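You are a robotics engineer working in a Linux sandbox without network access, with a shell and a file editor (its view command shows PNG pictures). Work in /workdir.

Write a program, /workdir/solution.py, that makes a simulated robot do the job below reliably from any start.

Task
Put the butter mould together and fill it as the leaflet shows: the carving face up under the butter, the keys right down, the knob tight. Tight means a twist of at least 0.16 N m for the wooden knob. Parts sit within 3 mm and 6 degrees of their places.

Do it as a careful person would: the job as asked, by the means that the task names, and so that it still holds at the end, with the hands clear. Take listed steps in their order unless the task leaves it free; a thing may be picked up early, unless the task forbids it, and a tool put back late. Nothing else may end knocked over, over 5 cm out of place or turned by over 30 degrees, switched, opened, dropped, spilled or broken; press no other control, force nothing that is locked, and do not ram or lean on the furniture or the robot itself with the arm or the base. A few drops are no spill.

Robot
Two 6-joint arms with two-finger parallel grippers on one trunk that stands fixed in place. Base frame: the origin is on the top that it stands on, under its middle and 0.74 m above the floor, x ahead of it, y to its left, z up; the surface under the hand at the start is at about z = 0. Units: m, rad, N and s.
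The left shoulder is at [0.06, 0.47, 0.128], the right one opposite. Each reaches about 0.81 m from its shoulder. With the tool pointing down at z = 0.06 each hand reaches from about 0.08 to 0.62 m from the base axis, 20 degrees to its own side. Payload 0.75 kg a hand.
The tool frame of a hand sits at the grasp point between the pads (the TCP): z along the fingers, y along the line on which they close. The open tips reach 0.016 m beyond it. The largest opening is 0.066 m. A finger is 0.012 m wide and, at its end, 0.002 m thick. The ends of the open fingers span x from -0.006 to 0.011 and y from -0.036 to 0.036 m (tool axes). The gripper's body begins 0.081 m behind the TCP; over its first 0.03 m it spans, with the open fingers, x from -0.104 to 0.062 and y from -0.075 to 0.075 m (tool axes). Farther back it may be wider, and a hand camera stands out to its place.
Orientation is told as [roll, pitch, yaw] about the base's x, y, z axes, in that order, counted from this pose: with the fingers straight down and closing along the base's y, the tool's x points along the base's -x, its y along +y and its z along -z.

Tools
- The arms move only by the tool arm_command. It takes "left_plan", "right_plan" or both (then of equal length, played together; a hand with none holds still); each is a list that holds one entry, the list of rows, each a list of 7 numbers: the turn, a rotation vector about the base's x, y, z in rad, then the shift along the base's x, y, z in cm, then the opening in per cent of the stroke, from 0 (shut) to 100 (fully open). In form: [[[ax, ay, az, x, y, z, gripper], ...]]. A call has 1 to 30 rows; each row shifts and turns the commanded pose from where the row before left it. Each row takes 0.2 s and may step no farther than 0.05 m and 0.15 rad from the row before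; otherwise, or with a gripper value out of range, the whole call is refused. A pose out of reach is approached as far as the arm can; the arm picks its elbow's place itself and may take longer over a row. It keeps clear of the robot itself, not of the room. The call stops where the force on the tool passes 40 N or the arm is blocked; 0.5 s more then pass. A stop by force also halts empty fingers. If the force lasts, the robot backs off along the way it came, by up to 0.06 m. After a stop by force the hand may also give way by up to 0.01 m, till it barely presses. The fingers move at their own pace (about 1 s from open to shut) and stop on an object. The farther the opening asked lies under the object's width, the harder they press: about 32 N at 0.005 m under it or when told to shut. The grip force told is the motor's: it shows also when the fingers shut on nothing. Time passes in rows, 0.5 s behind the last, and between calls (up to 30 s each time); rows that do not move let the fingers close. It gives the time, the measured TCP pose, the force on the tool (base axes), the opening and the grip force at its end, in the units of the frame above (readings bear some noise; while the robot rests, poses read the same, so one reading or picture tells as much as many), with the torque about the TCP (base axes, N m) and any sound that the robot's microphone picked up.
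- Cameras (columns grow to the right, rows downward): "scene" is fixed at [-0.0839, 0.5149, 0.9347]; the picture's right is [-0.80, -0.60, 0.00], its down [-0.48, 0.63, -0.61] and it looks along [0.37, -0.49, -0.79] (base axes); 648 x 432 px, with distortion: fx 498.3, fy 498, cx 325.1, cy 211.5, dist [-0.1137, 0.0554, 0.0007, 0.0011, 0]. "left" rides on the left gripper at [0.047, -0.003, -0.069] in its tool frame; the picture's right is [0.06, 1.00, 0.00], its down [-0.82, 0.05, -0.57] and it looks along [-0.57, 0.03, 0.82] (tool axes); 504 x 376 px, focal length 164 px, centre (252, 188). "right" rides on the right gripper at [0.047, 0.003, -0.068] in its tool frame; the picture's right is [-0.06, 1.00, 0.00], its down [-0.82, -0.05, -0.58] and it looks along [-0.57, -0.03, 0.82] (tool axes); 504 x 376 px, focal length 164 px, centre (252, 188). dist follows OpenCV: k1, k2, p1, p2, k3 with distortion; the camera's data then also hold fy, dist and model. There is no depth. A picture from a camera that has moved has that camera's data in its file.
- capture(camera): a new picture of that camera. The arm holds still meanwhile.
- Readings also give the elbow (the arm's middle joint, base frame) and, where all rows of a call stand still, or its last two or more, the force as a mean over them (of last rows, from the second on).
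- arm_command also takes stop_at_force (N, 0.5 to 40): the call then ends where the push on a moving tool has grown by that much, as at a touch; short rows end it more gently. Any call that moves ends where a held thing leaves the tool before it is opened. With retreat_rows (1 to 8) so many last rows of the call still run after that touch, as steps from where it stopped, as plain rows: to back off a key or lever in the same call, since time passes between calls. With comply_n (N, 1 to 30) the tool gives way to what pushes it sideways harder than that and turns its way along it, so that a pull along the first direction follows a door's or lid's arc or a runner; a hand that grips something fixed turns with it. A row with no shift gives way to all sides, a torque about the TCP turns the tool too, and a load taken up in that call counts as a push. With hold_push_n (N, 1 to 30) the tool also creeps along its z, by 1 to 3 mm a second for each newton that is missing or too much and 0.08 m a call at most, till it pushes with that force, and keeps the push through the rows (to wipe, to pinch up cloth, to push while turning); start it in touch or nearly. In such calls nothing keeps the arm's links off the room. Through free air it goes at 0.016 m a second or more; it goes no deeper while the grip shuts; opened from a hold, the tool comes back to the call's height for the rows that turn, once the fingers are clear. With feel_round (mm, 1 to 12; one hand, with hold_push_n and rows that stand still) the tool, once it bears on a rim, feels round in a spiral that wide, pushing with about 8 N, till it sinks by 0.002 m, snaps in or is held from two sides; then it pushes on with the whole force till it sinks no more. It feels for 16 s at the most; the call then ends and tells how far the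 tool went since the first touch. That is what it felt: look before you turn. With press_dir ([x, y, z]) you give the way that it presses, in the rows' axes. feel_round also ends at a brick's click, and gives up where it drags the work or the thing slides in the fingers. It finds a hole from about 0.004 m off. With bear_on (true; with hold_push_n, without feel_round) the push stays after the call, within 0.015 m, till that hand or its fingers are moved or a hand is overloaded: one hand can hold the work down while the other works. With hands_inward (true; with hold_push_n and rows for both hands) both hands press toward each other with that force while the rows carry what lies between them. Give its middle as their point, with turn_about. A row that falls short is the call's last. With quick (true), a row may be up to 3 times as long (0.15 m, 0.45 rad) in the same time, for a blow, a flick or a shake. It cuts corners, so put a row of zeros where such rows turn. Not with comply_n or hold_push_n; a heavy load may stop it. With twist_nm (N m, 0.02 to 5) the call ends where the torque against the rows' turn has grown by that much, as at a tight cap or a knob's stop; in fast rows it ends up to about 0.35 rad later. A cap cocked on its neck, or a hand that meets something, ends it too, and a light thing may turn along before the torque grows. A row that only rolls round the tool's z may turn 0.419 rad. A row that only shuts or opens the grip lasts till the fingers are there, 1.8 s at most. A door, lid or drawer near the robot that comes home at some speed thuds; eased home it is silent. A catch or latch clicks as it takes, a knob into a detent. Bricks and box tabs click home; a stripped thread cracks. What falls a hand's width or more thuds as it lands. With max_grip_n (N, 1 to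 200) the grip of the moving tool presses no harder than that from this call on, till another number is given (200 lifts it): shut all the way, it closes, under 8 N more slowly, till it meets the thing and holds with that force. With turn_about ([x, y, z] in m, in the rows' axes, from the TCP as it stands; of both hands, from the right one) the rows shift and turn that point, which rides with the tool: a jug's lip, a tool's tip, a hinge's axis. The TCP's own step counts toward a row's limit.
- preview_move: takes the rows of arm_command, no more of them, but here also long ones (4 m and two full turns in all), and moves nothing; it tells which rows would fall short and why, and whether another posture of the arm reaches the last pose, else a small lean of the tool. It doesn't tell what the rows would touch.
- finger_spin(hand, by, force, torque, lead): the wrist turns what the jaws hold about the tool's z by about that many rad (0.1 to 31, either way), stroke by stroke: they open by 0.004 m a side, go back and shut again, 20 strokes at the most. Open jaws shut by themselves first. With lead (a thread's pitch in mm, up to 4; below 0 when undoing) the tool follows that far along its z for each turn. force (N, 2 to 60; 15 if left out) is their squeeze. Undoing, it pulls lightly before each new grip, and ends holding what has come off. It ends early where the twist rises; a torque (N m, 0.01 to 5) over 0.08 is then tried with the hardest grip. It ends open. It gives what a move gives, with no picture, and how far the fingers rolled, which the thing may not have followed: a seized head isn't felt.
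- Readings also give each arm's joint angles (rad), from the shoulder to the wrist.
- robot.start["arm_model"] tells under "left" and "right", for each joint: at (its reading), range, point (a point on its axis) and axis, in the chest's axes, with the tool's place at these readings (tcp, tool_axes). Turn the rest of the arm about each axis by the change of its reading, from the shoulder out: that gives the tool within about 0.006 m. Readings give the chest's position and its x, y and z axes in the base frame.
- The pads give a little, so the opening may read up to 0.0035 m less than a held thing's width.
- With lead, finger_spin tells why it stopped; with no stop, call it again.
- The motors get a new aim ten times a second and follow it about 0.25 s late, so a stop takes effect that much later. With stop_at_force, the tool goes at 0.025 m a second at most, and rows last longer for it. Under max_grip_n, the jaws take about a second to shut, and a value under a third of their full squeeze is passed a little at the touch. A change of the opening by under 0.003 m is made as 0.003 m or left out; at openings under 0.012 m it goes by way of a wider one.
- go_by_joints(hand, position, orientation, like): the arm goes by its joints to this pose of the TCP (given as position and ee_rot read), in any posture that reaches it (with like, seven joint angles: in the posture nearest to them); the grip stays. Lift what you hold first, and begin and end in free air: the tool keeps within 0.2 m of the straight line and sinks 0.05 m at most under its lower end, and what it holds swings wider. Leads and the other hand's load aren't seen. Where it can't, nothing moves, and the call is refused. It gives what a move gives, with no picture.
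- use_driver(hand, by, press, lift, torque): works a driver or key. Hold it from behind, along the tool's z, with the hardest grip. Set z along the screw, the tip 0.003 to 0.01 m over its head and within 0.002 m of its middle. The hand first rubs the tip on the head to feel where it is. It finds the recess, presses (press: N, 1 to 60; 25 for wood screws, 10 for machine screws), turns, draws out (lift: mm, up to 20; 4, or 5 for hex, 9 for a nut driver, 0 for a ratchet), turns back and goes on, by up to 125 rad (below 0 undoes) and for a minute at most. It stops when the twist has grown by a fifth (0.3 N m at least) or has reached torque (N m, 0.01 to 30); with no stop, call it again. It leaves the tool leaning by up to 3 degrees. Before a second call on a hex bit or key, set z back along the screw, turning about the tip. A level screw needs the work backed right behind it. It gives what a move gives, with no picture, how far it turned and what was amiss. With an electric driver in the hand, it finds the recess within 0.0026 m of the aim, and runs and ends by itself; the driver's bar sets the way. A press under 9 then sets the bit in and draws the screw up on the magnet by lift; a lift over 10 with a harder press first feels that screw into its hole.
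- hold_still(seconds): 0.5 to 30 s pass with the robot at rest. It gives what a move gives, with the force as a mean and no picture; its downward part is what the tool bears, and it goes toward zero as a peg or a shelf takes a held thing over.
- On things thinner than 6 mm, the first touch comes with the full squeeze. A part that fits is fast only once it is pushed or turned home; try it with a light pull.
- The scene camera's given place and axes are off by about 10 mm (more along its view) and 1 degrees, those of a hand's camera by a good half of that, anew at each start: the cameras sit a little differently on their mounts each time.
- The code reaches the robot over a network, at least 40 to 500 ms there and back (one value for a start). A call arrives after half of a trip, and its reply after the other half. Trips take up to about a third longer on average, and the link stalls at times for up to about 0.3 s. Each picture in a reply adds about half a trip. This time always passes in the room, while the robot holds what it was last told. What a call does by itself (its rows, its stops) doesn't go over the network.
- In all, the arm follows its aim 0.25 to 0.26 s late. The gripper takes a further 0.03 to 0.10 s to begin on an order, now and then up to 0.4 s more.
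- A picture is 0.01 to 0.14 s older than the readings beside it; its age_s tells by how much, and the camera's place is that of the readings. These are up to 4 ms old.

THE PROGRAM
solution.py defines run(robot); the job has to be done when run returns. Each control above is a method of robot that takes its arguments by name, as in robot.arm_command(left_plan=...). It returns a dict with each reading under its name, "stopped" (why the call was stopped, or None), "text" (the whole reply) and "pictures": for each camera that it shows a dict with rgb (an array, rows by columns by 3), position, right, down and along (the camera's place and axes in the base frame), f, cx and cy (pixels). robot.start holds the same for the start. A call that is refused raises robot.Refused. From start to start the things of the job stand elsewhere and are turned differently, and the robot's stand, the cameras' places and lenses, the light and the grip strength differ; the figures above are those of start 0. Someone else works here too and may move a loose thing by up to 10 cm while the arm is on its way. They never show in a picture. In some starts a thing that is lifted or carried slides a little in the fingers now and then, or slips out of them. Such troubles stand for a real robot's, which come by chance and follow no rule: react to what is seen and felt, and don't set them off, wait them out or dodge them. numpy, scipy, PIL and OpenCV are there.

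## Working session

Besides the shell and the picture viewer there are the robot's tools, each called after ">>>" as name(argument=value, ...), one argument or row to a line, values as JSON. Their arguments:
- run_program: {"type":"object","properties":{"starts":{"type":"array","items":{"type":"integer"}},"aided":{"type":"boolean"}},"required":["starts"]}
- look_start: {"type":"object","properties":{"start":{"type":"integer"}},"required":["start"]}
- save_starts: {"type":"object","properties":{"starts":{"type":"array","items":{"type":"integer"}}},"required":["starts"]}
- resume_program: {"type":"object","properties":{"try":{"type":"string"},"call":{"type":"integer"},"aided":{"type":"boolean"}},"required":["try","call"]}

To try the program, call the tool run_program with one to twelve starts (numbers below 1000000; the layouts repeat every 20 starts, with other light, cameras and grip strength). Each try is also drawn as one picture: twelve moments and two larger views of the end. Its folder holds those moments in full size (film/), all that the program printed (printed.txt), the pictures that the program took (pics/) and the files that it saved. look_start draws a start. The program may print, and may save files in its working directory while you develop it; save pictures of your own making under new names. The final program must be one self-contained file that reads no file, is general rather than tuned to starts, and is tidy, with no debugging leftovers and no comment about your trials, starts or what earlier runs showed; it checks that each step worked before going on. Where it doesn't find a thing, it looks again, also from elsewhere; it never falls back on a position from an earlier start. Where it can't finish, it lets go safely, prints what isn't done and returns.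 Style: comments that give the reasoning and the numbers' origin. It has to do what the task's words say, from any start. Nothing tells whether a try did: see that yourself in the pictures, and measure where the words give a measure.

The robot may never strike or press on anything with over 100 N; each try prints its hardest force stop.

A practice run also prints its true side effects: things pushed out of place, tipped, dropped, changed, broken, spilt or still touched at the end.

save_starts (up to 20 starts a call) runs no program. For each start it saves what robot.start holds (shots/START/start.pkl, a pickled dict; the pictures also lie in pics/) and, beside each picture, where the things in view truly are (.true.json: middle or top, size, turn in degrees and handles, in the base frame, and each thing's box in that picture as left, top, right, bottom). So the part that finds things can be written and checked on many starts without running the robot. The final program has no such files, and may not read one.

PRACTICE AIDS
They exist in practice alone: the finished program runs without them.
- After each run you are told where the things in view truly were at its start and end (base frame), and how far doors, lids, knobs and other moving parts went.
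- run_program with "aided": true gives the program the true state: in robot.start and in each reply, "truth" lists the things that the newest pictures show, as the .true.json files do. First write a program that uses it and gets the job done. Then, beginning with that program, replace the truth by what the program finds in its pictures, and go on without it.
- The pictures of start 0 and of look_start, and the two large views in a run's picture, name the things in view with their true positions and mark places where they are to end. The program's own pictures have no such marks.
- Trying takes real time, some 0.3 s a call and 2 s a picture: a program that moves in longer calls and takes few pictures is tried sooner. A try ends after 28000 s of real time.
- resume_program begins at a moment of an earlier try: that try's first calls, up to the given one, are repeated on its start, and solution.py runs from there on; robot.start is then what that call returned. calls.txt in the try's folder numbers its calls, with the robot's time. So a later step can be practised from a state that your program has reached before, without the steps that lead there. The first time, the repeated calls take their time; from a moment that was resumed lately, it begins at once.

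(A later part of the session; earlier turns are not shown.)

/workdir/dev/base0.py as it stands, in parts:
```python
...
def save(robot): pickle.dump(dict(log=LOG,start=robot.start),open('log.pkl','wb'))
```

```bash
cd /workdir && cat dev/g_bench.py
```

```text
# ---------------------------------------------------------------- where everything is

STANDING = spread([4, 4, 0.01], [0.01, 0.01, 3])  # a thing that stands flat at a known height
LYING = spread([5, 5, 3], [1.5, 1.5, 5])  # a loose thing, which may also rest on a tray's edge
# How far the parts of the mould may be from their seats.
SEATED = spread([0.5, 0.5, 0.2], [1, 0.7, 1])
PLAY = {BUTTER: spread([2.5, 2, 0.3], [0.3, 0.3, 2]), PRESSER: spread([0.6, 0.6, 0.5], [0.5, 0.5, 1]),
        KNOB: spread([1, 1, 2], [0.3, 0.3, 0.01])}
MATCH = 0.5  # right fits have a support of 0.6 to 0.9, wrong ones under 0.4
TRAY_TOP, PLINTH_TOP = 10 * MM, 22 * MM
# From these places a hand sees the plinth (the first two) and all of its own tray: how far ahead of
# the plinth and to the hand's own side of it, how high, and the tool's yaw and lean toward the middle.
OUTLOOKS = [(-0.02, 0.09, 0.21, 0, 20), (0, 0.10, 0.19, -90, 10), (0.025, 0.28, 0.19, -90, 0),
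            (-0.065, 0.25, 0.20, 0, 0), (0.055, 0.23, 0.19, 0, 5), (0, 0.19, 0.19, 90, 10),
            (0.065, 0.42, 0.19, 0, 0), (0.025, 0.46, 0.19, -90, 0), (-0.065, 0.44, 0.20, 0, 0)]
MIDDLE = np.array([0.33, 0, 0])  # of the space that both arms reach


def place(x, y, z, yaw=0.0):
    """A pose in the plinth's frame: mm from the middle of its top."""
    return pose(np.array([x, y, z]) * MM + PLINTH_TOP * Z, yaw=yaw)


def rests(shape):
    """The ways in which a loose part may rest: on a tray, the table or the plinth, an end board also flat."""
    levels = (TRAY_TOP, 0, PLINTH_TOP)
    flat = [pose((z + 9 * MM) * Z, rot(X * angle * DEG)) for z in levels[:2] for angle in (-90, 90)]
    return [pose(z * Z) for z in levels] + flat * (shape is END_BOARD)


def toppled(knob):
    """Poses on its side for a knob that seems to stand there: it then leans 67 degrees, its middle as high."""
    return [knob @ pose(KNOB.centre, rot(Z * heading * DEG) @ rot(X * 67 * DEG)) @ pose(-KNOB.centre)
            for heading in range(0, 360, 20)]


def accord(views, bodies, hiding):
    """Like support, but where little is to be seen, nothing speaks against the bodies."""
    sure = matches(views, bodies, hiding)
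    return float((sure.sum() + 0.7 * 20) / (len(sure) + 20))


class Bench:
    """The things on the table, and the hands whose cameras keep track of them."""

    def __init__(self, robot):
        self.left, self.right = self.hands = Hand(robot, "left"), Hand(robot, "right")
        self.hand = self.left  # the one at work
        self.bodies, self.lost = [], []  # the things whose places are known, and the others
        self.surveys, self.mapped = 0, False
        self.astray = False  # whether the mould has been missed in its place

    def add(self, shape, T, name):
        self.bodies.append(Body(shape, T, name))
        return self.bodies[-1]

    def lose(self, body):
        body.ride(None)
        body.seat = None
        self.bodies.remove(body)
        self.lost.append(body)

    def regain(self, body, T):
        body.T = T
        self.lost.remove(body)
        self.bodies.append(body)

    def others(self, *bodies):
        return [b for b in self.bodies if b not in bodies]

    def seated(self, *shapes):
        return [b for b in self.bodies if b.seat is not None and (b.shape in shapes or not shapes)]

    def on_plinth(self, body):
        return inv(self.plinth.T) @ body.T

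    # ------------------------------------------------------------ getting about

    @property
    def ceiling(self):
        """How high things swing over the table: 25 mm above all that stands there."""
        tops = [b.corners[:, 2].max() for b in self.bodies if b.carrier not in self.hands]
        return max(tops + [0.085]) + 0.025

    def park(self, hand):
        if not hand.parked:
            self.hand = hand
            hand.travel(pose([0.26, hand.sign * 0.47, 0.22], DOWN), self.ceiling)
            hand.parked = True

    def use(self, hand):
        """One arm works at a time, while the other waits out of its way."""
        self.park(self.right if hand is self.left else self.left)
        self.hand = hand

    def lookout(self):
        """The hand to look with: an empty one, if possible the one at work."""
        return max(self.hands, key=lambda h: (not h.load, h is self.hand))

    def overlook(self, hand, point, distance, yaw=0.0):
        """Points the hand down at the point, leaning no more than its reach needs. Tells if it can."""
        axis = np.cross(unit((point - hand.chain.point[0]) * [1, 1, 0]), Z)
        for lean in range(0, 50, 5):
            R = rot(axis * lean * DEG) @ rot(Z * yaw) @ DOWN
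            T = pose(point - distance * R[:, 2], R)
            q = hand.solve(T)
            if q is not None and q[2] > 0.7 and self.room(hand, T, STROKE, [self.leaflet, TRUNK]) > 0.01:
                self.use(hand)
                hand.opening = hand.opening if hand.load else STROKE
                hand.travel(T, self.ceiling, sink=False)
                return True
        return False

    @staticmethod
    def room(hand, T, opening, bodies):
        """How far the gripper at T stays from the table and these bodies."""
        gripper = [*hand.fingers(T, opening), Body(PALM, T)]
        return min(min(a.corners[:, 2].min(), *[clearance(a, b) for b in bodies]) for a in gripper)

    def glance(self, hand, centre, outlook):
        ahead, aside, height, yaw, lean = outlook
        R = rot(X * -hand.sign * lean * DEG) @ rot(Z * hand.sign * yaw * DEG) @ DOWN
        self.use(hand)
        hand.opening = STROKE
        hand.travel(pose([centre[0] + ahead, centre[1] + hand.sign * aside, height], R), self.ceiling)
        return hand.capture()

    # ------------------------------------------------------------ mapping the table

    def register(self, hand, view, unsure=(), start=None):
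        """Finds the view's true pose from the things that it shows, and lets the hand learn from it."""
        known = self.others(*unsure, hand.load)
        expected = hand.expect(view)[1]
        told, sigma = view.T, np.sqrt(np.diag(expected))
        reach = min(3 + 2.5 * view.f * (sigma[3:].max() + sigma[:3].max() / 0.2), 24)
        if start is None:
            guesses = scatter(told, expected, 5 * (reach > 12))
            view.score, doubt = best_fit(view, expected, [view], known, reach, unsure, guesses)
        else:
            doubt = fit([view], known, {view: expected}, 4, unsure, {view: start})[view]
            view.score = support([view], known, unsure)
        if view.score < MATCH:
            view.T = told
            return False
        hand.learn(view, doubt)
        return True

    def find(self, shape, views, centre, radius, yaws, doubt=LYING):
        """The best match for a shape that runs into no known thing: its support and its pose."""
        def rate(T):
            body = Body(shape, T)
            fit(views, [body], {body: doubt}, 5, self.bodies)
            free = all(clearance(body, other) > -4 * MM for other in (*self.bodies, self.leaflet))
            return free * support(views, [body], self.bodies), body.T

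        best = 0.0, pose(centre)
        for rest in rests(shape) if shape in NAMES else [pose()]:
            poses = likely_poses(shape, views, centre, radius, rest, yaws, 3, self.bodies)
            poses += toppled(poses[0]) if shape is KNOB else []
            best = max(best, *map(rate, poses), key=first)
            if best[0] > 0.7:
                break
        return best

    def locate(self, body, views, centre, radius):
        """Takes a lost part back among the known things if these views show it."""
        views = [v for v in views if v.score >= MATCH]
        if views:
            yaws = [0.0] if body.shape is KNOB else np.arange(-90, 90, 4) * DEG
            body.score, T = self.find(body.shape, views, centre, radius, yaws)
            if body.score >= MATCH:
                self.regain(body, T)
        return body in self.bodies

    def spot_plinth(self, hand, view):
        """First fixes, made while the camera may lean 6 degrees more than told; the best comes first.

        Each has its support, the plinth's pose, the view, and the view's pose in the plinth's frame.
        """
        expected = hand.expect(view)[1]
        told, fixes, yaws = view.T, [], np.arange(-15, 16, 3) * DEG
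        for roll, pitch in np.ndindex(3, 3):
            view.T = leaning = nudged(told, np.array([0, 0, 0, roll - 1, pitch - 1, 0]) * 4 * DEG)
            body = Body(PLINTH, likely_poses(PLINTH, [view], MIDDLE, 0.2, pose(), yaws, 1)[0])
            view.T = told
            fit([view], [body], {view: expected, body: STANDING * 10 ** 2}, 12, guess={view: leaning})
            seen_from = inv(body.T) @ view.T
            if all(norm(gap(seen_from, other[3])[:3]) > 3 * MM for other in fixes):
                fixes.append((support([view], [body], few=60), body.T, view, seen_from))
        return sorted(fixes, key=lambda fix: -fix[0])

    def calibrate(self, hand, views, fixes):
        """Lets the hand learn from the fix that suits all views best: one may take a tray for the plinth."""
        before, tries = (hand.errors, hand.doubt), []
        for _, _, spotted_in, seen_from in fixes:
            hand.errors, hand.doubt = before[0], before[1].copy()
            self.register(hand, spotted_in, start=self.plinth.T @ seen_from)
            for view in views:
                self.register(hand, view)
            tries.append((support(views, self.bodies), hand.errors, hand.doubt))
        hand.errors, hand.doubt = max(tries, key=first)[1:]

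    def survey(self):
        """Finds the plinth roughly, then has each hand look over its half of the table."""
        self.bodies, self.lost = [], []
        aside = [0, 0.03, -0.03][self.surveys % 3] * (X + Y)  # a new survey looks from elsewhere
        self.surveys += 1
        for hand in self.hands:
            hand.forget()
            hand.sync()
            self.park(hand)
        for scout, outlook in itertools.product(self.hands, OUTLOOKS[:3]):
            score, T = self.spot_plinth(scout, self.glance(scout, MIDDLE + aside, outlook))[0][:2]
            if score > 0.57:
                break
        else:
            raise Trouble("the plinth was not found")
        self.map_table({hand: [self.glance(hand, T[:3, 3] + aside / 2, outlook) for outlook in OUTLOOKS]
                        for hand in sorted(self.hands, key=lambda h: h is not scout)})

    def map_table(self, views):
        fixes = {}
        for hand in self.hands:
            hand.find_mount(views[hand])
            for view in views[hand]:
                hand.mask(view)
            fixes[hand] = [fix for view in views[hand][:3] for fix in self.spot_plinth(hand, view)[:2]]
        first_doubt = {hand: hand.doubt.copy() for hand in self.hands}
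        best = max(fixes[self.left] + fixes[self.right], key=first)
        self.plinth = self.add(PLINTH, best[1], "plinth")
        self.leaflet = Body(LEAFLET, self.plinth.T @ pose(0.2 * X), "leaflet")
        for hand in self.hands:
            self.calibrate(hand, views[hand][:5], fixes[hand])
        trays = {}
        for hand, shape in zip(self.hands, (MOULD_TRAY, BUTTER_TRAY)):
            good = [v for v in views[hand][:5] if self.register(hand, v)]
            yaws = yaw_of(self.plinth.T) + np.arange(-10, 11) * DEG
            score, T = self.find(shape, good, apply(self.plinth.T, hand.sign * 0.3 * Y), 0.1, yaws, STANDING)
            if score < 0.4:
                raise Trouble(f"the {hand.side} tray was not found")
            trays[hand] = self.add(shape, T, "tray")
        for hand, shape, spots in ((self.left, SIDE_BOARD, RAILS), (self.right, KEY, HOLDERS)):
            for spot in spots:
                self.add(shape, trays[hand].T @ pose(np.r_[spot, 10] * MM), NAMES[shape])
        self.adjust(views)
        for hand, shapes in zip(self.hands, ((END_BOARD, END_BOARD, BLOCK), (BUTTER, PRESSER, KNOB))):
            for shape in shapes:
                self.lost.append(Body(shape, trays[hand].T, NAMES[shape]))
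                self.locate(self.lost[-1], views[hand], trays[hand].T[:3, 3], 0.26)
            # The same pictures serve again, so what they have taught must not count twice.
            hand.doubt = first_doubt[hand]
        good = self.adjust(views)
        if len(good) < len(OUTLOOKS) * 1.5:
            raise Trouble("the pictures of the table do not agree")
        for body in self.bodies:
            body.score = support(good, [body], self.others(body))
        fit(good, [self.leaflet], {self.leaflet: spread([10, 20, 0.01], [0.01, 0.01, 2])}, 16, self.bodies)
        self.mapped = True

    def adjust(self, views):
        """Fits all views and things together, and returns the views that match."""
        good = [view for hand in self.hands for view in views[hand] if self.register(hand, view)]
        free = {**{v: spread(1, 0.3) for v in good}, **{b: STANDING for b in self.others(self.plinth)}}
        fit(good, self.bodies, free, 4)
        return good

    def search(self, body, seat):
        """Looks for a lost part: round the place where it last was, in its seat, then all over the table."""
        last = body.T[:3, 3] * [1, 1, 0]
        hands = sorted((h for h in self.hands if not h.load), key=lambda h: norm(last - h.chain.point[0]))
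        views = [self.look(h) for h in hands[:1] for yaw in (0, -90, 90) if self.overlook(h, last, 0.18, yaw * DEG)]
        if self.locate(body, views, last, 0.13):
            return
        if norm((self.plinth.T @ seat - body.T)[:2, 3]) < 0.1 and self.has_dropped_in(hands[0], body, seat):
            return
        for hand in hands:
            views = [self.glance(hand, self.plinth.T[:3, 3], outlook) for outlook in OUTLOOKS]
            for view in views:
                self.register(hand, view)
            if self.locate(body, views, apply(self.plinth.T, hand.sign * 0.27 * Y), 0.3):
                return
        raise Trouble(f"the {body.name} was not found")

    def search_mould(self):
        """Looks for the plinth, with all that is on it, round the place where it last was."""
        mould, last = [self.plinth, *self.seated()], self.plinth.T
        hand = self.lookout()
        views = [self.look(hand, mould) for yaw in (0, -90, 90) if self.overlook(hand, last[:3, 3], 0.18, yaw * DEG)]
        yaws = yaw_of(last) + np.arange(-45, 46, 3) * DEG
        guesses = likely_poses(PLINTH, views, last[:3, 3], 0.13, pose(), yaws, 4)
        self.astray = False
        if best_fit(self.plinth, STANDING * 10 ** 2, views, mould, 6, self.others(*mould), guesses)[0] < MATCH:
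            self.plinth.T = last
            raise Trouble("the mould was not found")

    def has_dropped_in(self, hand, body, seat):
        """Takes a lost part back if it is clearly seen in its seat, or next to that."""
        views = self.inspect(hand, (0, -90, 90))
        body.ride(self.plinth)
        self.regain(body, self.plinth.T @ seat)
        body.seat = seat
        fit(views, [body], {body: PLAY.get(body.shape, SEATED)}, 4, self.others(body))
        with contextlib.suppress(Trouble):
            self.confirm(views, body)
        if body in self.bodies and support(views, [body], self.others(body)) < 0.55:
            self.lose(body)
        return body in self.bodies

    # ------------------------------------------------------------ keeping track

    def look(self, hand, unsure=()):
        """Takes a picture and updates the poses of the hand and its load; the unsure bodies may have moved."""
        view = hand.capture()
        hand.mask(view, hand.load)
        self.register(hand, view, unsure)
        hand.trust(view)
        if hand.load:
            self.check_hold(hand, view)
            hand.mask(view, hand.load)
        return view

    def check_hold(self, hand, view):
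        """Finds how the load lies in the fingers. A picture tells little along its line of sight, so the
        load is given only the freedom that it has: it shifts as it is taken, slides down as it is
        carried, and pivots about the fingertips at a touch.
        """
        load, mould = hand.load, self.seated()
        held, tips = load.T, apply(hand.T, TIP)
        axes = np.c_[held[:3, 0], np.cross(Z, held[:3, 0]), Z]
        hand.mask(view)
        behind, sure = evidence([view], [self.plinth, *mould], self.others(load, self.plinth, *mould))

        def judge(*scene):
            """The load cannot hide a clear edge of the mould, nor lie beside the fingers."""
            own, hidden = matches(*scene), np.maximum(2 * sure[load.hides(view.T[:3, 3], behind)] - 1, 0)
            return (own.sum() - hidden.sum()) / (len(own) + 10) - (load.depth(tips[None])[0] < -2 * MM)

        def attempt(shift, turn, slides=(), pivots=()):
            turns = [axes[:, 0] * angle for angle in pivots]
            if load.shape is KNOB:  # its outline is the same however it leans
                turn, turns = 0.01, []
            elif load.shape is PRESSER:  # it may also turn about its round boss
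                turn, turns = [*turn[:2], 2], turns + [Z * angle for angle in (-10, -5, 5, 10)]
            guesses = [shifted(held, -z * MM * Z) for z in slides]
            guesses += [pose(tips, rot(t * DEG)) @ pose(-tips) @ held for t in turns]
            load.T, doubt = held, spread(shift, turn, axes, tips - held[:3, 3])
            return best_fit(load, doubt, [view], [load], 6, mould, guesses, judge)[0], load.T

        before = judge([view], [load], mould)
        if load.grounded:
            score, T = attempt([0.4, 0.7, 0.01], [0.01, 0.01, 0.7])
        elif load.fresh:
            score, T = attempt([0.4, 1, 2], [2, 0.5, 0.5], (4, 8))
        elif min(clearance(load, body) for body in (self.plinth, *mould)) < 3 * MM:
            score, T = attempt([0.1, 0.15, 2], [2, 0.15, 0.15], [-4], (-8, -4, 4, 8))
        else:
            score, T = attempt([0.1, 0.15, 3], [0.3, 0.15, 0.15], (4, 8))
        if score < min(load.score - 0.12, 0.55) and not load.grounded:
            wide = attempt([0.1, 2, 4], [5, 0.15, 0.15], (-4, 12, 16), range(-36, 37, 8))
            if wide[0] > score + 0.15:
                score, T = wide
        # What the picture shows poorly would wander if every fit were taken; a true shift gains over 0.03 a mm.
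        jump = np.linalg.norm(apply(T, load.shape.corners) - apply(held, load.shape.corners), axis=1).max() / MM
        margin = 0.02 if load.fresh else np.clip(0.027 * jump, 0.02, 0.25)
        load.score, load.T = (score, T) if score > before + margin else (before, held)
        load.fresh = False

    def check_loose(self, hand, body, doubt):
        """Looks at a part that lies loose, and gives it up for lost if it is not as it was."""
        view, others = self.look(hand, [body]), self.others(body)
        usual, body.score = body.score, best_fit(body, doubt, [view], [body], 6, others)[0]
        if body.score < min(0.65 * usual, 0.55):
            self.lose(body)
            raise Trouble(f"the {body.name} is not where it was")

    def watch(self, hand):
        """A look at the mould. Its parts have some play, and a push may have slid all of it."""
        parts = self.seated()
        view = self.look(hand)
        mould = [self.plinth, *(b for b in parts if b.shape in (END_BOARD, SIDE_BOARD))]
        rest = self.others(*mould, hand.load)
        before, score = self.plinth.T, accord([view], mould, rest)
        if score < MATCH:
            doubt = STANDING * 2 ** 2
            if best_fit(self.plinth, doubt, [view], mould, 8, rest, scatter(before, doubt, 12))[0] < score + 0.1:
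                self.plinth.T = before
        last = {b: b.T for b in parts}
        for body in parts:
            body.local = body.seat
        free = {view: spread(0.7, 0.2), self.plinth: spread([1, 1, 0.01], [0.01, 0.01, 0.3]),
                **{b: PLAY.get(b.shape, SEATED) for b in parts}}
        fit([view], self.others(hand.load), free, 4, guess=last)
        hand.trust(view)
        view.ride(self.plinth)  # so that it still suits the mould after later fits
        self.plinth.score = accord([view], mould, rest)
        # A push slides it by a few mm; a longer way must be seen clearly.
        if self.plinth.score < (0.35 if norm((self.plinth.T - before)[:3, 3]) < 6 * MM else 0.65):
            self.astray = True
            raise Trouble("the mould is not as it was")
        return view

    def inspect(self, hand, yaws=(0,)):
        """Looks at the mould from above; at a yaw of 0 its length lies across the picture."""
        above = (self.plinth.T @ place(-5, 0, 80))[:3, 3]
        return [self.watch(hand) for yaw in yaws if self.overlook(hand, above, 0.06, yaw * DEG)]

    def confirm(self, views, body):
        """Checks that a part is in its seat: if it looks doubtful, whether another pose suits better."""
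        others, home = self.others(body), self.plinth.T @ body.seat
        body.score = accord(views, [body], others)
        if body.score > 0.65:
            return
        probe, mould = Body(body.shape, body.T), [b for b in self.seated() if b is not body]
        overlap = {b: min(clearance(body, b), 0) - 2 * MM for b in others}

        def tally(*_):
            """Counts for the whole mould, since the part hides some of it. A third of all points match by chance."""
            if any(clearance(probe, b) < overlap[b] for b in others):
                return -np.inf
            return (matches(views, [probe, *mould], self.others(body, *mould)) - 0.5).sum()

        seated, count = tally(), len(matches(views, [body], others))
        doubt = spread([4, 4, 6], [12, 4, 4], home[:3, :3], home[:3, :3] @ body.shape.centre)
        guesses = [shifted(T, 8 * MM * Z) for T in scatter(home, doubt, 16)]
        gain = best_fit(probe, doubt, views, [probe], 6, others, guesses, tally)[0] - seated
        off = norm(apply(probe.T, body.shape.centre) - apply(home, body.shape.centre))
        score = support(views, [probe], others)
        if gain > 0.1 * count + 6 and off > 3.5 * MM and score >= MATCH:
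            body.T, body.seat, body.score = probe.T, None, score
            raise Trouble(f"the {body.name} is not in its seat")
        if body.score < 0.4:
            self.lose(body)
            raise Trouble(f"the {body.name} is not to be seen in the mould")
```

```bash
cd /workdir && sed -n 296,366p dev/g_job.py
```

```text
        self.check_loose(hand, body, spread([1, 1, 0.5], [0.3, 0.3, 1]))

    def put_back(self):
        """Returns whatever the hands hold to where it was taken from."""
        for hand in sorted(self.hands, key=lambda h: h is not self.hand):
            if hand.load:
                self.use(hand)
                self.set_down(inv(self.plinth.T) @ self.sources[hand.load])

    def recover(self):
        """Gets the hand clear after a step has failed, and finds out whether it still has its load."""
        hand, self.reviewed = self.hand, not self.seated()
        if hand.load:
            try:
                hand.grip(0)
            except Trouble:
                self.lose(hand.hand_off())
        if hand.load:
            self.lift()
            # A part may have shifted in the fingers in a way that the pictures do not make out.
            hand.load.failures += 1
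            if (hand.load.score < 0.4 or hand.load.failures % 2 == 0) and hand.load.shape not in SLENDER:
                self.put_back()
        else:
            hand.grip(max(hand.width + 10 * MM, hand.opening))
            if apply(hand.T, TIP)[2] < self.ceiling:
                hand.back_off()
        hand.sync()


# ---------------------------------------------------------------- the leaflet's steps

PITCH = 1.25  # mm, of the stud's thread: the knob sinks 1.05 mm in a stroke of 5.3 rad
TURN = 5.2  # a stroke, with the last joint's zero in its middle; that joint's stops are at 3.05
UPRIGHT = GRASPS[KNOB].pose(1, 0)
RIM = 62  # mm, the mould's height above the plinth


class Job(Worker):
    def __init__(self, robot):
        super().__init__(robot)
        self.steps = [*[(END_BOARD, place(0, end * SLOT_Y, -8), self.set_end_board) for end in (-1, 1)],
                      (BLOCK, place(0, 0, 0), self.lay_block),
                      *[(SIDE_BOARD, place(side * 34, 0, 0), self.slide_side_board) for side in (1, -1)],
                      *[(KEY, place(side * 49.5, end * SLOT_Y, 8, np.arccos(side)), self.drive_key)
                        for end in (1, -1) for side in (1, -1)],
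                      (BUTTER, place(0, 0, 12), self.put_butter),
                      (PRESSER, place(0, 0, 50), self.lay_presser),
                      (KNOB, place(0, 0, 82), self.screw_knob)]
        self.stud = None  # the knob's pose at the foot of the stud, turned as when a stroke begins

    def due(self):
        return [step for step in self.steps if all(body.seat is not step[1] for body in self.bodies)]

    def advance(self):
        """Does the next thing that is due. Tells whether there was one."""
        if not self.mapped:
            self.survey()
        elif self.astray:
            self.search_mould()
        elif self.lost and self.lookout().load:
            self.put_back()
        elif self.lost:
            body = self.lost[0]
            seat = next(seat for shape, seat, _ in self.due() if shape is body.shape)
            self.search(body, lifted(seat, 7) if body.shape is KNOB else seat)  # a knob drops as far as the thread
        elif not self.reviewed:
            self.review()
        elif self.due():
            _, seat, step = self.due()[0]
            step(seat)
```

```bash
cd /workdir && cat dev/g_hand.py
```

```text
# ---------------------------------------------------------------- the arms

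class Trouble(Exception):
    """A step has not worked."""


class Hand:
    """An arm with its gripper and camera. Its methods take true poses, not those that the robot tells.

    The told ones are off by several mm and degrees. Offsets of the six joints, of the arm's base and
    of the camera on its mount explain that to about 0.3 mm; they are learnt from every picture.
    """
    JOINT_DOUBT = np.diag(np.r_[np.array([2, 1, 1, 3, 2.5, 1.5]) * DEG, np.array([12, 12, 5]) * MM] ** 2)

    def __init__(self, robot, side):
        self.robot, self.side = robot, side
        self.sign = 1 if side == "left" else -1
        self.chain = Chain(robot.start, side)
        self.opening, self.parked = STROKE, False
        self.load, self.span = None, 0.0  # what it holds, and the width at which it took that
        self._read(robot.start)
        self.aim = self.q
        # The camera's told pose in the tool's frame, and what each picture gave for it.
        self.lens = inv(self.chain.forward(self.q)[0]) @ View(robot.start["pictures"][side]).told
        self.lenses = [self.lens]
        self.forget()

    def forget(self):
        self.errors = np.zeros(15)  # joints, base, mount
        self.doubt = block_diag(self.JOINT_DOUBT, spread(8, 0.8))
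        self.leftover = np.zeros(6)  # what the newest picture showed beyond the errors

    # ------------------------------------------------------------ where the hand is

    def _read(self, reply):
        told = pose(reply[self.side + "_position"],
                    Rotation.from_euler("xyz", reply[self.side + "_ee_rot"]).as_matrix() @ DOWN)
        # The joints' own readings are rounded more coarsely than the pose.
        self.q = self._joints(told, np.array(reply[self.side + "_joint angles"])[Chain.USED])
        self.width = reply[self.side + "_grip_width"]
        self.twist = -float(told[:3, 2] @ reply[self.side + "_wrist_torque"])  # against a clockwise turn

    def _joints(self, told, near):
        q = self.chain.inverse(told, near)
        return near if q is None else q

    def tool(self, q):
        return shifted(self.chain.forward(q + self.errors[:6])[0], self.errors[6:9])

    @property
    def T(self):
        return nudged(self.tool(self.q), self.leftover)

    @property
    def mount(self):
        """The camera's true pose in the tool's frame."""
        return nudged(self.lens, self.errors[9:])

    @property
    def grasp(self):
        """The tool's pose in its load's frame."""
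        return inv(self.load.local)

    def solve(self, T, near=None):
        """The joint readings at which the tool is at T, or None if the arm cannot work there."""
        target = shifted(nudged(T, -self.leftover), -self.errors[6:9])
        if near is None:
            out = target[:3, 3] - 0.2 * target[:3, 2] - self.chain.point[1]
            heading = np.arctan2(out[1], out[0])
            near = np.array([heading * self.chain.axis[0, 2], 0.2, 1.3, 0, 1.5, 0])
            twist = (inv(self.chain.forward(near)[0]) @ target)[:2, 0]
            near[5] = np.arctan2(twist[1], twist[0]) * np.sign(self.chain.axis[5] @ self.chain.tool[:3, 2])
        q = self.chain.inverse(target, near + self.errors[:6])
        if q is None:
            return None
        q = wrap(q - self.errors[:6])
        inside = np.all((q > self.chain.range[:, 0] + 0.03) & (q < self.chain.range[:, 1] - 0.03))
        # With the elbow or the wrist almost straight, small steps need large turns of the joints.
        return q if inside and q[2] > 0.1 and q[4] > 0.1 else None

    def reach(self, T, near=None):
        q = self.solve(T, near)
        if q is None:
            raise Trouble(f"the {self.side} arm cannot reach {T[:3, 3].round(2)}")
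        return q

    # ------------------------------------------------------------ moving

    def _call(self, control, **arguments):
        try:
            return getattr(self.robot, control)(**arguments)
        except self.robot.Refused as refusal:
            raise Trouble(f"the robot refused a call: {refusal}") from refusal

    def _send(self, rows, **options):
        rows = [[*map(float, row), float(100 * self.opening / STROKE)] for row in rows]
        for i in range(0, len(rows), 30):
            reply = self._call("arm_command", **{self.side + "_plan": [rows[i:i + 30]]}, **options)
            self._read(reply)
            if reply["stopped"]:
                self.aim = self.q
                raise Trouble(f"the {self.side} arm was {reply['stopped']}")
        if self.load and self.width < self.span - 4 * MM:
            raise Trouble(f"the {self.load.name} has slipped out")

    def _lead(self, q, way):
        """How far the joints' aims must be ahead for them to get to q, moving that way (-1 to 1).

        Weight makes them sag and friction holds them back, the shoulder the more the farther the arm
        reaches out. The numbers (mrad) come from driving each joint to and fro in eight postures.
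        """
        reach = -self.chain.forward(q)[1][2, 1]
        sag = np.array([2, -48 * reach, -4.5, 0.5, -3, 2])
        play = np.array([2, 5 + 27 * reach, 6.5, 3, 5, 2])
        return (sag + play * way) * 1e-3

    def _steer(self, aims, rest):
        """Gives the joints one aim after another. The rows of rest let the soft arm catch up."""
        rows = []
        for aim in aims:
            step = gap(self.chain.forward(aim)[0], self.chain.forward(self.aim)[0])
            parts = int(max(norm(step[:3]) / 0.048, norm(step[3:]) / 0.145)) + 1
            rows += [np.r_[step[3:], 100 * step[:3]] / parts] * parts
            self.aim = aim
        self.parked = False
        self._send(rows + [np.zeros(6)] * rest)

    def _follow(self, path, rest=3):
        aims, behind = [], self.q
        for q in path:
            way = np.clip((q - behind) / 0.004, -1, 1)
            behind = q - 0.004 * way
            aims.append(q + self._lead(q, way))
        self._steer(aims, rest)

    def relax(self):
        """Takes the push off, slowly, so that the arm does not spring on when it lets go."""
        self._steer(np.linspace(self.aim, self.q + self._lead(self.q, 0), 6)[1:], 0)

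    def sync(self):
        """Gives the arm an aim outright, in free air: rows only add to its aim, which it never tells."""
        aim = self.q + self._lead(self.q, 0)
        T = self.chain.forward(aim)[0]
        turn = Rotation.from_matrix(T[:3, :3] @ DOWN).as_euler("xyz")
        self._read(self._call("go_by_joints", hand=self.side, position=T[:3, 3].tolist(),
                              orientation=turn.tolist(), like=np.insert(aim, 2, 0).tolist()))
        self.aim = aim

    def _raised(self, q, height):
        """q with the shoulder lifted till gripper and load are that high; this never leaves the reach."""
        low = [*self.fingers(np.eye(4), self.opening, FINGERTIPS), Body(PALM, np.eye(4))]
        low += [Body(self.load.shape, self.load.local)] if self.load else []
        q, points = q.copy(), np.vstack([body.corners for body in low])
        for _ in range(3):
            q[1] += max(height - apply(self.tool(q), points)[:, 2].min(), 0) / self.chain.forward(q)[1][2, 1]
        return q

    def travel(self, T, height, sink=True):
        """Rises to height, swings over joint by joint and sinks to T; the way up from both must be clear."""
        goal = self.reach(T)
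        stops = [self.q, self._raised(self.q, height), self._raised(goal, height), goal][:3 + sink]
        path = []
        for leg, (a, b) in enumerate(zip(stops, stops[1:])):
            count = int(max(norm(gap(self.tool(a), self.tool(b))[:3]) / 0.025, np.abs(b - a).max() / 0.11)) + 2
            for share in (1 - np.cos(np.pi * np.arange(1, count + 1) / count)) / 2:
                if norm(b - a) > 1e-3:
                    q = a + share * (b - a)
                    path.append(self._raised(q, height) if leg == 1 else q)
        self._follow(path)

    def move(self, *poses, pace=0.008):
        """Goes straight from pose to pose, by about pace in each row; it ends within 1 to 2 mm."""
        path, here = [self.q], self.T
        for T in poses:
            step = gap(T, here)
            count = int(max(norm(step[:3]) / pace, norm(step[3:]) * 0.1 / pace)) + 1
            for i in range(count):
                path.append(self.reach(nudged(here, step * (i + 1) / count), path[-1]))
            here = T
        self._follow(path[1:], rest=2)

    def shift(self, step, pace=0.008):
        """Moves straight by step, or by as much of it as the arm reaches."""
        for share in (1, 0.75, 0.5, 0.25):
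            if self.solve(shifted(self.T, share * step), self.q) is not None:
                return self.move(shifted(self.T, share * step), pace=pace)

    def roll(self, angle):
        """Turns the tool about its z. The other joints keep their aims, so their friction holds them still."""
        turn = np.eye(6)[5] * angle * np.sign(self.chain.axis[5] @ self.chain.tool[:3, 2])
        self._steer(np.linspace(self.aim, self.aim + turn, int(abs(angle) / 0.14) + 2)[1:], 2)

    def back_off(self, distance=0.035):
        self.shift(-distance * self.T[:3, 2])

    def grip(self, opening, **options):
        self.opening = min(opening, STROKE)
        self._send([np.zeros(6)] * 2, **options)

    def take(self, body, force):
        self.grip(0, max_grip_n=force)
        body.ride(self)
        body.local[1, 3] = 0  # the fingers have centred it
        self.load, self.span = body, self.width

    def hand_off(self, carrier=None):
        """Counts the load as resting on the carrier, or else on the table, and returns it."""
        body, self.load = self.load, None
        body.ride(carrier)
        return body

    # ------------------------------------------------------------ seeing

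    @staticmethod
    def fingers(T, width, shapes=FINGERS):
        return [Body(shape, T @ pose(Y * s * width / 2)) for s, shape in zip((-1, 1), shapes)]

    def capture(self):
        view = View(self._call("capture", camera=self.side)["pictures"][self.side])
        self.lenses.append(inv(self.chain.forward(self.q)[0]) @ view.told)
        self.lens = nudged(self.lens, np.median([gap(T, self.lens) for T in self.lenses], axis=0))
        # The arm creeps on after a move, so the picture's own pose is the newer reading.
        view.q = self.q = self._joints(view.told @ inv(self.lens), self.q)
        view.T, view.width = self.T @ self.mount, self.width
        self.mask(view)
        return view

    def mask(self, view, load=None):
        """Marks where the fingers and this load of theirs hide the room."""
        tool = view.T @ inv(self.mount)
        held = [Body(load.shape, tool @ load.local)] if load else []
        view.blind = view.covered(self.fingers(tool, view.width) + held)
        view.blind[318:] = True  # the fingers' carriage

    def find_mount(self, views):
        """Finds how the camera sits, from where it sees the open fingers."""
        # The room changes from picture to picture, so the brightest of each pixel leaves only them dark.
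        grey = np.dstack([np.sort([v.rgb.mean(2) for v in views], axis=0)[-2]] * 3)
        view, doubt = copy.copy(views[0]), self.doubt[9:, 9:]
        view.T, tips = self.lens, self.fingers(np.eye(4), view.width, FINGERTIPS)
        # At first all dark greys count as one, or the fingers' cut-outs could be taken for their outline.
        view.load(grey.clip(70, 110))
        best_fit(view, doubt, [view], tips, 32, guesses=scatter(view.T, doubt, 24))
        view.load(grey.clip(0, 110))
        rough, view.T = view.T, self.lens
        doubt = fit([view], tips, {view: doubt}, 3, guess={view: rough})[view]
        self.errors[9:], self.doubt[9:, 9:] = gap(view.T, self.lens), doubt + spread(0.4, 0.15)

    def expect(self, view):
        """Puts the view where the errors say it is. Returns how it depends on them, and its covariance."""
        tool, J = self.chain.forward(view.q + self.errors[:6])
        view.T = shifted(tool, self.errors[6:9]) @ self.mount
        J[:3] += np.cross(J[3:].T, tool[:3, :3] @ self.mount[:3, 3]).T
        H = np.c_[J, np.eye(6, 3), np.kron(np.eye(2), tool[:3, :3])]
        return H, H @ self.doubt @ H.T + spread(0.5, 0.15)

    def learn(self, view, doubt):
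        """Corrects the errors by the view's fitted pose, which has this covariance (a Kalman step)."""
        seen, mount = view.T, self.mount
        H, expected = self.expect(view)
        gain = self.doubt @ H.T @ np.linalg.inv(expected)
        self.errors = self.errors + gain @ gap(seen, view.T)
        self.doubt = self.doubt - gain @ (expected - doubt) @ gain.T
        # The errors drift with posture and load, so old pictures must slowly lose their say.
        self.doubt[:9, :9] += self.JOINT_DOUBT * 0.015 ** 2
        if self.load:  # it stays where the camera has seen it
            self.load.local = self.mount @ inv(mount) @ self.load.local
        view.T = seen
        self.trust(view)

    def trust(self, view):
        """Takes the view's fitted pose as the truth for the moves that follow."""
        self.leftover = gap(view.T @ inv(self.mount), self.tool(view.q))
```

```bash
cd /workdir && ls runs/048_start105 runs/048_start105/pics | head -30; ls runs/048_start105/pics | wc -l; cat runs/048_start105/printed.txt; wc -l runs/048_start105/calls.txt; head -5 runs/048_start105/calls.txt; cat dev/x_dev.py
```

```text
runs/048_start105:
calls.txt
film
film.png
pics
printed.txt
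solution.py

runs/048_start105/pics:
000_left.json
000_left.png
000_right.json
000_right.png
000_scene.json
000_scene.png
008_left.json
008_left.png
010_left.json
010_left.png
013_left.json
013_left.png
015_left.json
015_left.png
018_left.json
018_left.png
020_left.json
020_left.png
023_left.json
023_left.png
026_left.json
468
Trouble: the key is not where it was.
Trouble: the key does not go right down.
Trouble: the key does not go right down.
Trouble: the key does not go right down.
Trouble: the key does not go right down.
Trouble: the key does not go right down.
Trouble: the key does not go right down.
Trouble: the key does not go right down.
Trouble: the key does not go right down.
Trouble: the key does not go right down.
Trouble: the key does not go right down.
Trouble: the key does not go right down.
Trouble: there is no way to take the key.
Trouble: there is no way to take the key.
Trouble: there is no way to take the key.
Trouble: there is no way to take the key.
Trouble: there is no way to take the key.
Trouble: there is no way to take the key.
Trouble: there is no way to take the key.
Trouble: there is no way to take the key.
Not done: key, butter, presser, knob.
967 runs/048_start105/calls.txt
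1 0.8 s go_by_joints
2 4.8 s arm_command
3 5.7 s go_by_joints
4 10.1 s arm_command
5 14.8 s arm_command
# ---- development shim: logs, checkpoints
import pickle, io, os, time, traceback, json
CFG = json.load(open('/workdir/dev/cfg.json')) if os.path.exists('/workdir/dev/cfg.json') else {}
np.set_printoptions(linewidth=200, suppress=True, precision=2)
LOG = dict(views=[], lines=[], calls=0, truth=None, t=0, label='')
def note(*a):
    LOG['lines'].append(f"[{LOG['calls']} {LOG['t']:.0f}s] " + ' '.join(str(x) for x in a))
class Proxy:
    def __init__(s, robot): s.r = robot; s.start = robot.start; s.Refused = robot.Refused
    def __getattr__(s, name):
        def call(**k):
            try: r = getattr(s.r, name)(**k)
            except s.r.Refused as e: note('REFUSED', name, e); raise
            if LOG['calls'] > CFG.get('calls', 1100): raise Stop
            LOG['calls'] += 1; LOG['t'] = r.get('t', LOG['t']); LOG['reply'] = r
            if r.get('truth') is not None and name == 'capture': _moved(r['truth']); LOG['truth'] = r['truth']
            if r.get('stopped'): note('STOPPED', name, r['stopped'])
            if r.get('sound') or 'ound' in r.get('text', '').replace('round', ''): note('SOUND', r.get('sound'), [l for l in r['text'].split('\n') if 'ound' in l])
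            if name not in ('arm_command', 'capture', 'go_by_joints'): note(name, k, r['text'][:700].replace('\n', ' | '))
            return r
        return call
SEEN = []
def _moved(truth):
    new = [t for t in truth if not any(t['name'] == o['name'] and norm(np.array(t['centre']) - o['centre']) < 0.0025 and abs(wrap(t['yaw'] - o['yaw'], 360)) < 3 and abs(t['tilt'] - o['tilt']) < 3 for o in SEEN)]
    if new and LOG['label'] != 'survey' and SEEN: note('   true', *[f"{t['name'].split()[-2]} {t['centre']} {t['yaw']} {t['tilt']};" for t in new])
    SEEN.extend(new)
def _names(): return {id(v): k for k, v in globals().items() if isinstance(v, (Shape, type)) and k[0] != '_' and (isinstance(v, Shape) or v.__module__ == __name__)}
def dumps(o):
    N = _names(); f = io.BytesIO()
    class P(pickle.Pickler):
        def persistent_id(s, x): return 'ROBOT' if isinstance(x, Proxy) else N.get(id(x))
    P(f).dump(o); return f.getvalue()
def loads(b, robot=None):
    class U(pickle.Unpickler):
        def persistent_load(s, k): return robot if k == 'ROBOT' else globals()[k]
    return U(io.BytesIO(b)).load()
def rel(job, T):
    A = inv(job.plinth.T) @ T; R = A[:3, :3]
    if R[0, 0] < 0: R = R @ rot(Z * np.pi)
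    return f'{A[:3, 3] / MM - [0, 0, 22]} {rotvec(R) / DEG}'
def wrap_method(cls, name, after, before=None):
    f = getattr(cls, name)
    def g(s, *a, **k):
        if before: before(s, *a, **k)
        try: r = f(s, *a, **k)
        except Trouble:
            if name in ('watch', 'check_loose'): after(s, None, *a, **k)
            raise
        after(s, r, *a, **k); return r
    setattr(cls, name, g)
def keep(job, hand, view, tag=''):
    B = job.bodies
    e = dict(rgb=view.rgb, T=view.T, told=view.told, q=view.q, f=view.f, blind=np.packbits(view.blind), side=hand.side, width=view.width, call=LOG['calls'], label=LOG['label'] + tag,
        bodies=[(b.shape, b.T, b.name) for b in B], seats=[b.seat for b in B], load=B.index(hand.load) if hand.load else None, hold=hand.load.local if hand.load else None, mount=hand.mount, lens=hand.lens, truth=LOG['truth'])
    if LOG['views'] and LOG['views'][-1]['rgb'] is view.rgb: LOG['views'][-1] = e
    else: LOG['views'].append(e)
def _look(s, view, hand, *a):
    keep(s, hand, view); LOG['view'] = view
    o = f'look#{len(LOG["views"]) - 1} {view.score:.2f} left {hand.leftover * 1000}'
    if hand.load: o += f'\n      load {hand.load.score:.2f} at {rel(s, hand.load.T)} tips {apply(hand.grasp, TIP) / MM} {rotvec(hand.grasp[:3, :3] @ GRASPS[hand.load.shape].pose(np.sign(hand.load.local[0, 1]) * -1, 0)[:3, :3].T) / DEG}'
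    note(o)
def _watch(s, view, hand):
    keep(s, hand, LOG['view']); o = f'\n      mould {s.plinth.score:.2f} at {gap(s.plinth.T, LOG.setdefault("plinth", s.plinth.T))[[0, 1, 5]] / [MM, MM, DEG]}'
    if hand.load: o += f'\n      now {rel(s, hand.load.T)}'
    for b in s.seated():
        if b.shape in (END_BOARD, KNOB, PRESSER) or not hand.load: o += f'\n      {b.name[:2]} {gap(b.local, b.seat) / np.repeat([MM, DEG], 3)}'
    LOG['lines'][-1] += o
def _loose(s, r, hand, body, *a):
    keep(s, hand, LOG['view']); LOG['lines'].append(f'      {body.name} {body.score:.2f} at {rel(s, body.T)}')
class Stop(Exception): pass
def install():
    global best_fit
    wrap_method(Bench, 'look', _look); wrap_method(Bench, 'watch', _watch); wrap_method(Bench, 'check_loose', _loose)
    wrap_method(Bench, 'glance', lambda s, v, hand, *a: keep(s, hand, v, ' glance'))
    wrap_method(Bench, 'locate', lambda s, r, b, v, *a: note('locate', b.name, r, f'{b.score:.2f} at', rel(s, b.T), len(v)))
    wrap_method(Bench, 'map_table', lambda s, r, v: note('mapped', np.array([b.score for b in s.bodies]), np.array([[w.score for w in v[h]] for h in s.hands]).ravel(), 'leaflet', rel(s, s.leaflet.T)))
    wrap_method(Worker, 'plan', lambda s, r, hand, body, *a, **k: note('plan', hand.side, body.name, f'{r[0]:.2f}', r[1], None if r[2] is None else f'z {r[2][:3, 2]} x {r[2][:3, 0]}'))
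    bf = best_fit
    def best_fit(item, doubt, views, bodies, reach, hiding=(), guesses=(), judge=support):
        if getattr(judge, '__name__', '') == 'judge' and len(guesses) < 8: return bf(item, doubt, views, bodies, reach, hiding, guesses, judge)
        T = item.T; b = judge(views, bodies, hiding) if judge is not support else 0
        r = bf(item, doubt, views, bodies, reach, hiding, guesses, judge)
        if isinstance(item, Body) and guesses: note('wide', NAMES.get(item.shape, item.name), f'{float(b):.2f} to {r[0]:.2f} at', gap(item.T, T) / np.repeat([MM, DEG], 3))
        return r
    def _thread(s, r):
        note('thread', r, (s.held - s.stud)[:3, 3] / MM, [(t['name'].split()[0], t['centre']) for t in LOG['truth'] or [] if t['name'] in ('wooden knob', 'presser plate')])
    wrap_method(Job, 'takes_thread', _thread)
    def _bt(s, r, *a):
        N = {t['name']: t['centre'] for t in LOG['truth'] or []}
        if s.seated(BUTTER) and not s.seated(PRESSER): note('butter est', r[:2] / MM, 'is', (np.array(N.get('butter block', np.nan)) - N.get('mould plinth', np.nan)) / MM)
    wrap_method(Job, 'butter_offset', _bt)
    wrap_method(Bench, 'search_mould', lambda s, r: note('mould found', s.plinth.T[:3, 3] / MM, yaw_of(s.plinth.T) / DEG))
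    wrap_method(Job, 'poise', lambda s, r, T: note('poised', (s.hand.T - T)[:3, 3] / MM))
    wrap_method(Hand, 'roll', lambda s, r, a: note(f'roll {a:.2f} shifted', (s.T - LOG['T'])[:3, 3] / MM, f'tw {s.twist:.2f} w {s.width / MM:.1f}'), lambda s, a: LOG.update(T=s.T))
    wrap_method(Bench, 'confirm', lambda s, r, v, b: note('confirmed', b.name, f'{b.score:.2f} at n', len(matches(v, [b], s.others(b)))))
    def _mv(s, r, *T, n='', **k):
        p = s.load.local[:3, 3] if s.load else TIP; T = [t for t in T if np.ndim(t) == 2]
        note(n, s.side[0], 'off', (apply(s.T, p) - apply(T[-1], p)) / MM, gap(s.T, T[-1])[3:] / DEG, f'q2 {s.q[2]:.2f}', f'tw {s.twist:.2f} w {s.width / MM:.1f}')
    for n in ('travel', 'move'): wrap_method(Hand, n, lambda s, r, *T, n=n, **k: _mv(s, r, *T, n=n))
    def _relax(s, r): note('relax', s.side[0], (s.T - LOG['T'])[:3, 3] / MM)
    wrap_method(Hand, 'relax', _relax, lambda s: LOG.update(T=s.T))
    def _bring(s, r, *T, **k): LOG['lines'][-1] = LOG['lines'][-1].split(' move ')[0] + f' bring miss {r} now {rel(s, s.hand.load.T)} trim {s.trim / MM}'
    wrap_method(Worker, 'bring', _bring)
    wrap_method(Worker, 'enter', lambda s, r, *a, **k: note('entered', s.trim / MM))
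    wrap_method(Hand, 'grip', lambda s, r, o, **k: note('grip', f'{o / MM:.0f} -> {s.width / MM:.1f}', LOG['reply'].get(s.side + '_grasp_force')))
    advance = Job.advance
    def _advance(job):
        i = LOG['i']; LOG['i'] += 1; LOG['job'] = job
        LOG['label'] = 'survey' if not job.mapped else 'mould' if job.astray else 'search' if job.lost else 'review' if not job.reviewed else NAMES[job.due()[0][0]] if job.due() else 'end'
        LOG['checks'][i] = (LOG['calls'], dumps(job)); LOG['steps'].append(f"{i}:{LOG['label'].split()[0]}@{LOG['calls']}")
        if i >= CFG.get('last', 999) or LOG['troubles'] > CFG.get('troubles', 6): raise Stop
        note('=====', i, LOG['label'])
        try: return advance(job)
        except Trouble as t:
            note('TROUBLE', t); LOG['troubles'] += 1; LOG['steps'].append('!'); raise
    Job.advance = _advance
_run = run
def run(robot):
    global Job
    install(); robot = Proxy(robot); LOG.update(i=0, checks={}, steps=[], troubles=0); cls = Job
    try:
        if CFG.get('resume'):
            old = pickle.load(open(f"/workdir/runs/{CFG['resume']}/checks.pkl", 'rb')); LOG['i'] = first = CFG['first']
            job = loads(old[first][1], robot); LOG['calls'] = old[first][0]; job.astray = False
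            LOG['checks'] = {k: v for k, v in old.items() if k < first}
            cls.__new__ = lambda c, *a: job; cls.__init__ = lambda s, r: None
        if robot.start.get('truth'): _moved(robot.start['truth'])
        _run(robot)
    except Stop: pass
    except Exception:
        note(traceback.format_exc()); print(traceback.format_exc()[-600:])
    print(' '.join(LOG['steps']), f"t {LOG['t']:.0f} cpu {time.process_time():.0f}")
    open('log.txt', 'w').write('\n'.join(LOG['lines']) + '\n'); open('views.pkl', 'wb').write(dumps(LOG['views'])); pickle.dump(LOG['checks'], open('checks.pkl', 'wb'))
```

```bash
cd /workdir && grep capture runs/048_start105/calls.txt | awk '$2>600 && $2<960 {printf "%s(%d) ", $1, $2}'; echo; ls runs/048_start105/pics | grep png | awk -F_ '$1>430 && $1<700' | tr '\n' ' '; cat runs/048_start105/pics/500_right.json 2>/dev/null | head -40; sed -n 1,60p dev/lib.py
```

```text
346(603) 348(606) 350(611) 352(614) 354(619) 356(625) 358(629) 360(634) 363(647) 365(652) 367(655) 369(660) 371(663) 373(668) 375(674) 377(679) 379(684) 381(695) 385(708) 387(710) 392(719) 394(724) 396(727) 398(729) 407(740) 416(754) 422(771) 425(783) 427(786) 429(788) 438(799) 447(812) 453(829) 456(841) 458(844) 460(846) 469(857) 477(869) 483(886) 486(897) 488(900) 490(903) 497(911) 505(921) 514(933) 522(943) 531(954) 
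431_right.png 433_right.png 438_right.png 440_right.png 442_right.png 444_right.png 454_right.png 463_right.png 469_left.png 473_right.png 475_right.png 477_right.png 486_right.png 495_right.png 502_left.png 505_right.png 507_right.png 509_right.png 518_right.png 526_right.png 533_left.png 536_right.png 538_right.png 540_right.png 547_right.png 556_right.png 565_right.png 573_right.png 582_right.png 591_right.png 602_right.png 610_right.png 616_left.png 619_right.png 622_right.png 624_right.png 633_right.png 641_right.png 647_left.png 651_right.png 653_right.png 655_right.png 660_right.png 669_right.png 679_right.png 689_right.png 694_right.png 696_right.png 699_right.png import pickle,sys,os
for _f in ('g_geom','g_shape','g_models','g_vision','g_hand','g_bench','g_job'):
  if os.path.exists(f'/workdir/dev/{_f}.py'):
    exec(compile(open(f'/workdir/dev/{_f}.py').read(),_f,'exec'))
from PIL import Image,ImageDraw
np.set_printoptions(linewidth=200,suppress=True,precision=2)
def truth_bodies(things):
    out=[]
    M={'mould plinth':PLINTH,'end board':END_BOARD,'side board':SIDE_BOARD,'walnut key':KEY,'carved block':BLOCK,'butter block':BUTTER,'presser plate':PRESSER,'wooden knob':KNOB,'mould board':MOULD_TRAY,'butter board':BUTTER_TRAY}
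    for t in things:
        if t['name'] in M:
            c=t['centre'];out.append(Body(M[t['name']],pose([c[0],c[1],t['foot_top_z'][0]],yaw=(t['yaw']+90)*DEG),t['name']))
    return out
def start_truth(s):
    import json
    return json.load(open(f'/workdir/shots/{s%20}/pics/000_scene.true.json'))['things']
def overlay(view,bodies,scale=2,crop=None,gamma=0.8,sp=2.5,blind=False):
    a=(255*(view.rgb/255.)**gamma).astype(np.uint8)
    if blind: a=np.where(view.blind[...,None],a//2+np.array([60,0,0],np.uint8),a)
    x0,y0,x1,y1=crop or (0,0,*view.size)
    im=Image.fromarray(a).crop((x0,y0,x1,y1)).resize((int((x1-x0)*scale),int((y1-y0)*scale)),Image.BICUBIC);d=ImageDraw.Draw(im)
    for b in bodies:
        e=Edges(view,b,[o for o in bodies if o is not b],sp)
        for (u,v) in (e.uv+0.5-[x0,y0])*scale: d.rectangle([u-0.5,v-0.5,u+0.5,v+0.5],fill=(0,255,255))
    return np.array(im)
def grid(ims,out='/workdir/pics/a.png',cols=2,labels=None):
    H=max(i.shape[0] for i in ims);W=max(i.shape[1] for i in ims)
    im=Image.new('RGB',(W*cols,H*((len(ims)+cols-1)//cols)))
    for i,a in enumerate(ims):
        p=Image.fromarray(a)
        if labels is not None: ImageDraw.Draw(p).text((4,4),str(labels[i]),fill=(255,255,0))
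        im.paste(p,((i%cols)*W,(i//cols)*H))
    im.save(out)
def dark_mask(v):
    g=cv2.GaussianBlur(v.rgb,(0,0),1.5).astype(int)
    m=((g.max(2)<75)&(g[...,0]-g[...,2]<12))|(g.max(2)<35)
    m=cv2.morphologyEx(m.astype(np.uint8),cv2.MORPH_OPEN,np.ones((7,7)))
    n,l=cv2.connectedComponents(m);keep=set(l[:,0])|set(l[:,-1])|set(l[-1]);keep.discard(0)
    return cv2.dilate(np.isin(l,list(keep)).astype(np.uint8),np.ones((7,7)))>0
def load_cams(runs=('007_start1','007_start15','007_start18')):
    out=[]
    for r in runs:
        P=pickle.load(open(f'/workdir/runs/{r}/cams.pkl','rb'));B=truth_bodies(start_truth(P['s']));V=[]
        for e in P['views']:
            v=View(e['pic']);v.T=e['T'];v.blind=dark_mask(v);v.hand=e['hand'];v.sharp=not(P['s']==18 and e['hand']=='left');V.append(v)
        out.append((B,V))
    return out
def ortho(items,o,a,b,ra,rb,px=6,top=6,lift=1.5,tick=10):
    """items: (view, body, all bodies); plane o+u*a+v*b in the body's frame (mm); seen from the side of a x b"""
    o,a,b=(np.array(t,float) for t in(o,a,b));n=np.cross(a,b)
    U,W=np.meshgrid(np.arange(ra[0],ra[1],1/px)+.5/px,np.arange(rb[1],rb[0],-1/px)-.5/px)
    L=(o+U[...,None]*a+W[...,None]*b)*MM;c=[]
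    for v,body,B in items:
        cen=apply(body.T,L.mean((0,1)));d=v.T[:3,3]-cen;cs=unit(d)@body.T[:3,:3]@n
        uv,dep=v.project(apply(body.T,L[::20,::20].reshape(-1,3)))
        if cs>0.25 and v.sharp and v.shows(uv,dep).mean()>0.6: c.append((cs**0.8/norm(d),v,body,B))
    c.sort(key=lambda t:-t[0]);acc=0;wt=1e-9
    for s,v,body,B in c[:top]:
        P=apply(body.T,L);uv,dep=v.project(P);im=cv2.remap(v.rgb.astype(np.float32),uv.astype(np.float32),None,cv2.INTER_CUBIC)
        w=v.shows(uv,dep).astype(np.float32);Ps=apply(body.T,L[::4,::4]+n*lift*MM);hid=np.zeros(Ps.shape[:2],bool)
```

```bash
cd /workdir && cat > dev/pp.py <<'EOF'
import sys,glob
from PIL import Image,ImageDraw
run=sys.argv[1];a,b=map(int,sys.argv[2].split(':'));cols=int(sys.argv[3]) if len(sys.argv)>3 else 4
sc=float(sys.argv[4]) if len(sys.argv)>4 else 0.9
fs=[f for f in sorted(glob.glob(f'/workdir/runs/{run}/pics/*.png'),key=lambda f:int(f.split('/')[-1].split('_')[0])) if a<=int(f.split('/')[-1].split('_')[0])<=b]
W,H=int(504*sc),int(330*sc)
im=Image.new('RGB',(W*cols,H*((len(fs)+cols-1)//cols)))
for i,f in enumerate(fs):
    p=Image.open(f).convert('RGB').crop((0,0,504,330)).resize((W,H),Image.BICUBIC).point(lambda v:255*(v/255)**0.8);ImageDraw.Draw(p).text((4,4),f.split('/')[-1],fill=(255,255,0))
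    im.paste(p,((i%cols)*W,(i//cols)*H))
im.save('/workdir/pics/a.png');print(len(fs))
EOF
python3 dev/pp.py 048_start105 400:477 4 0.9
```

```text
24
```

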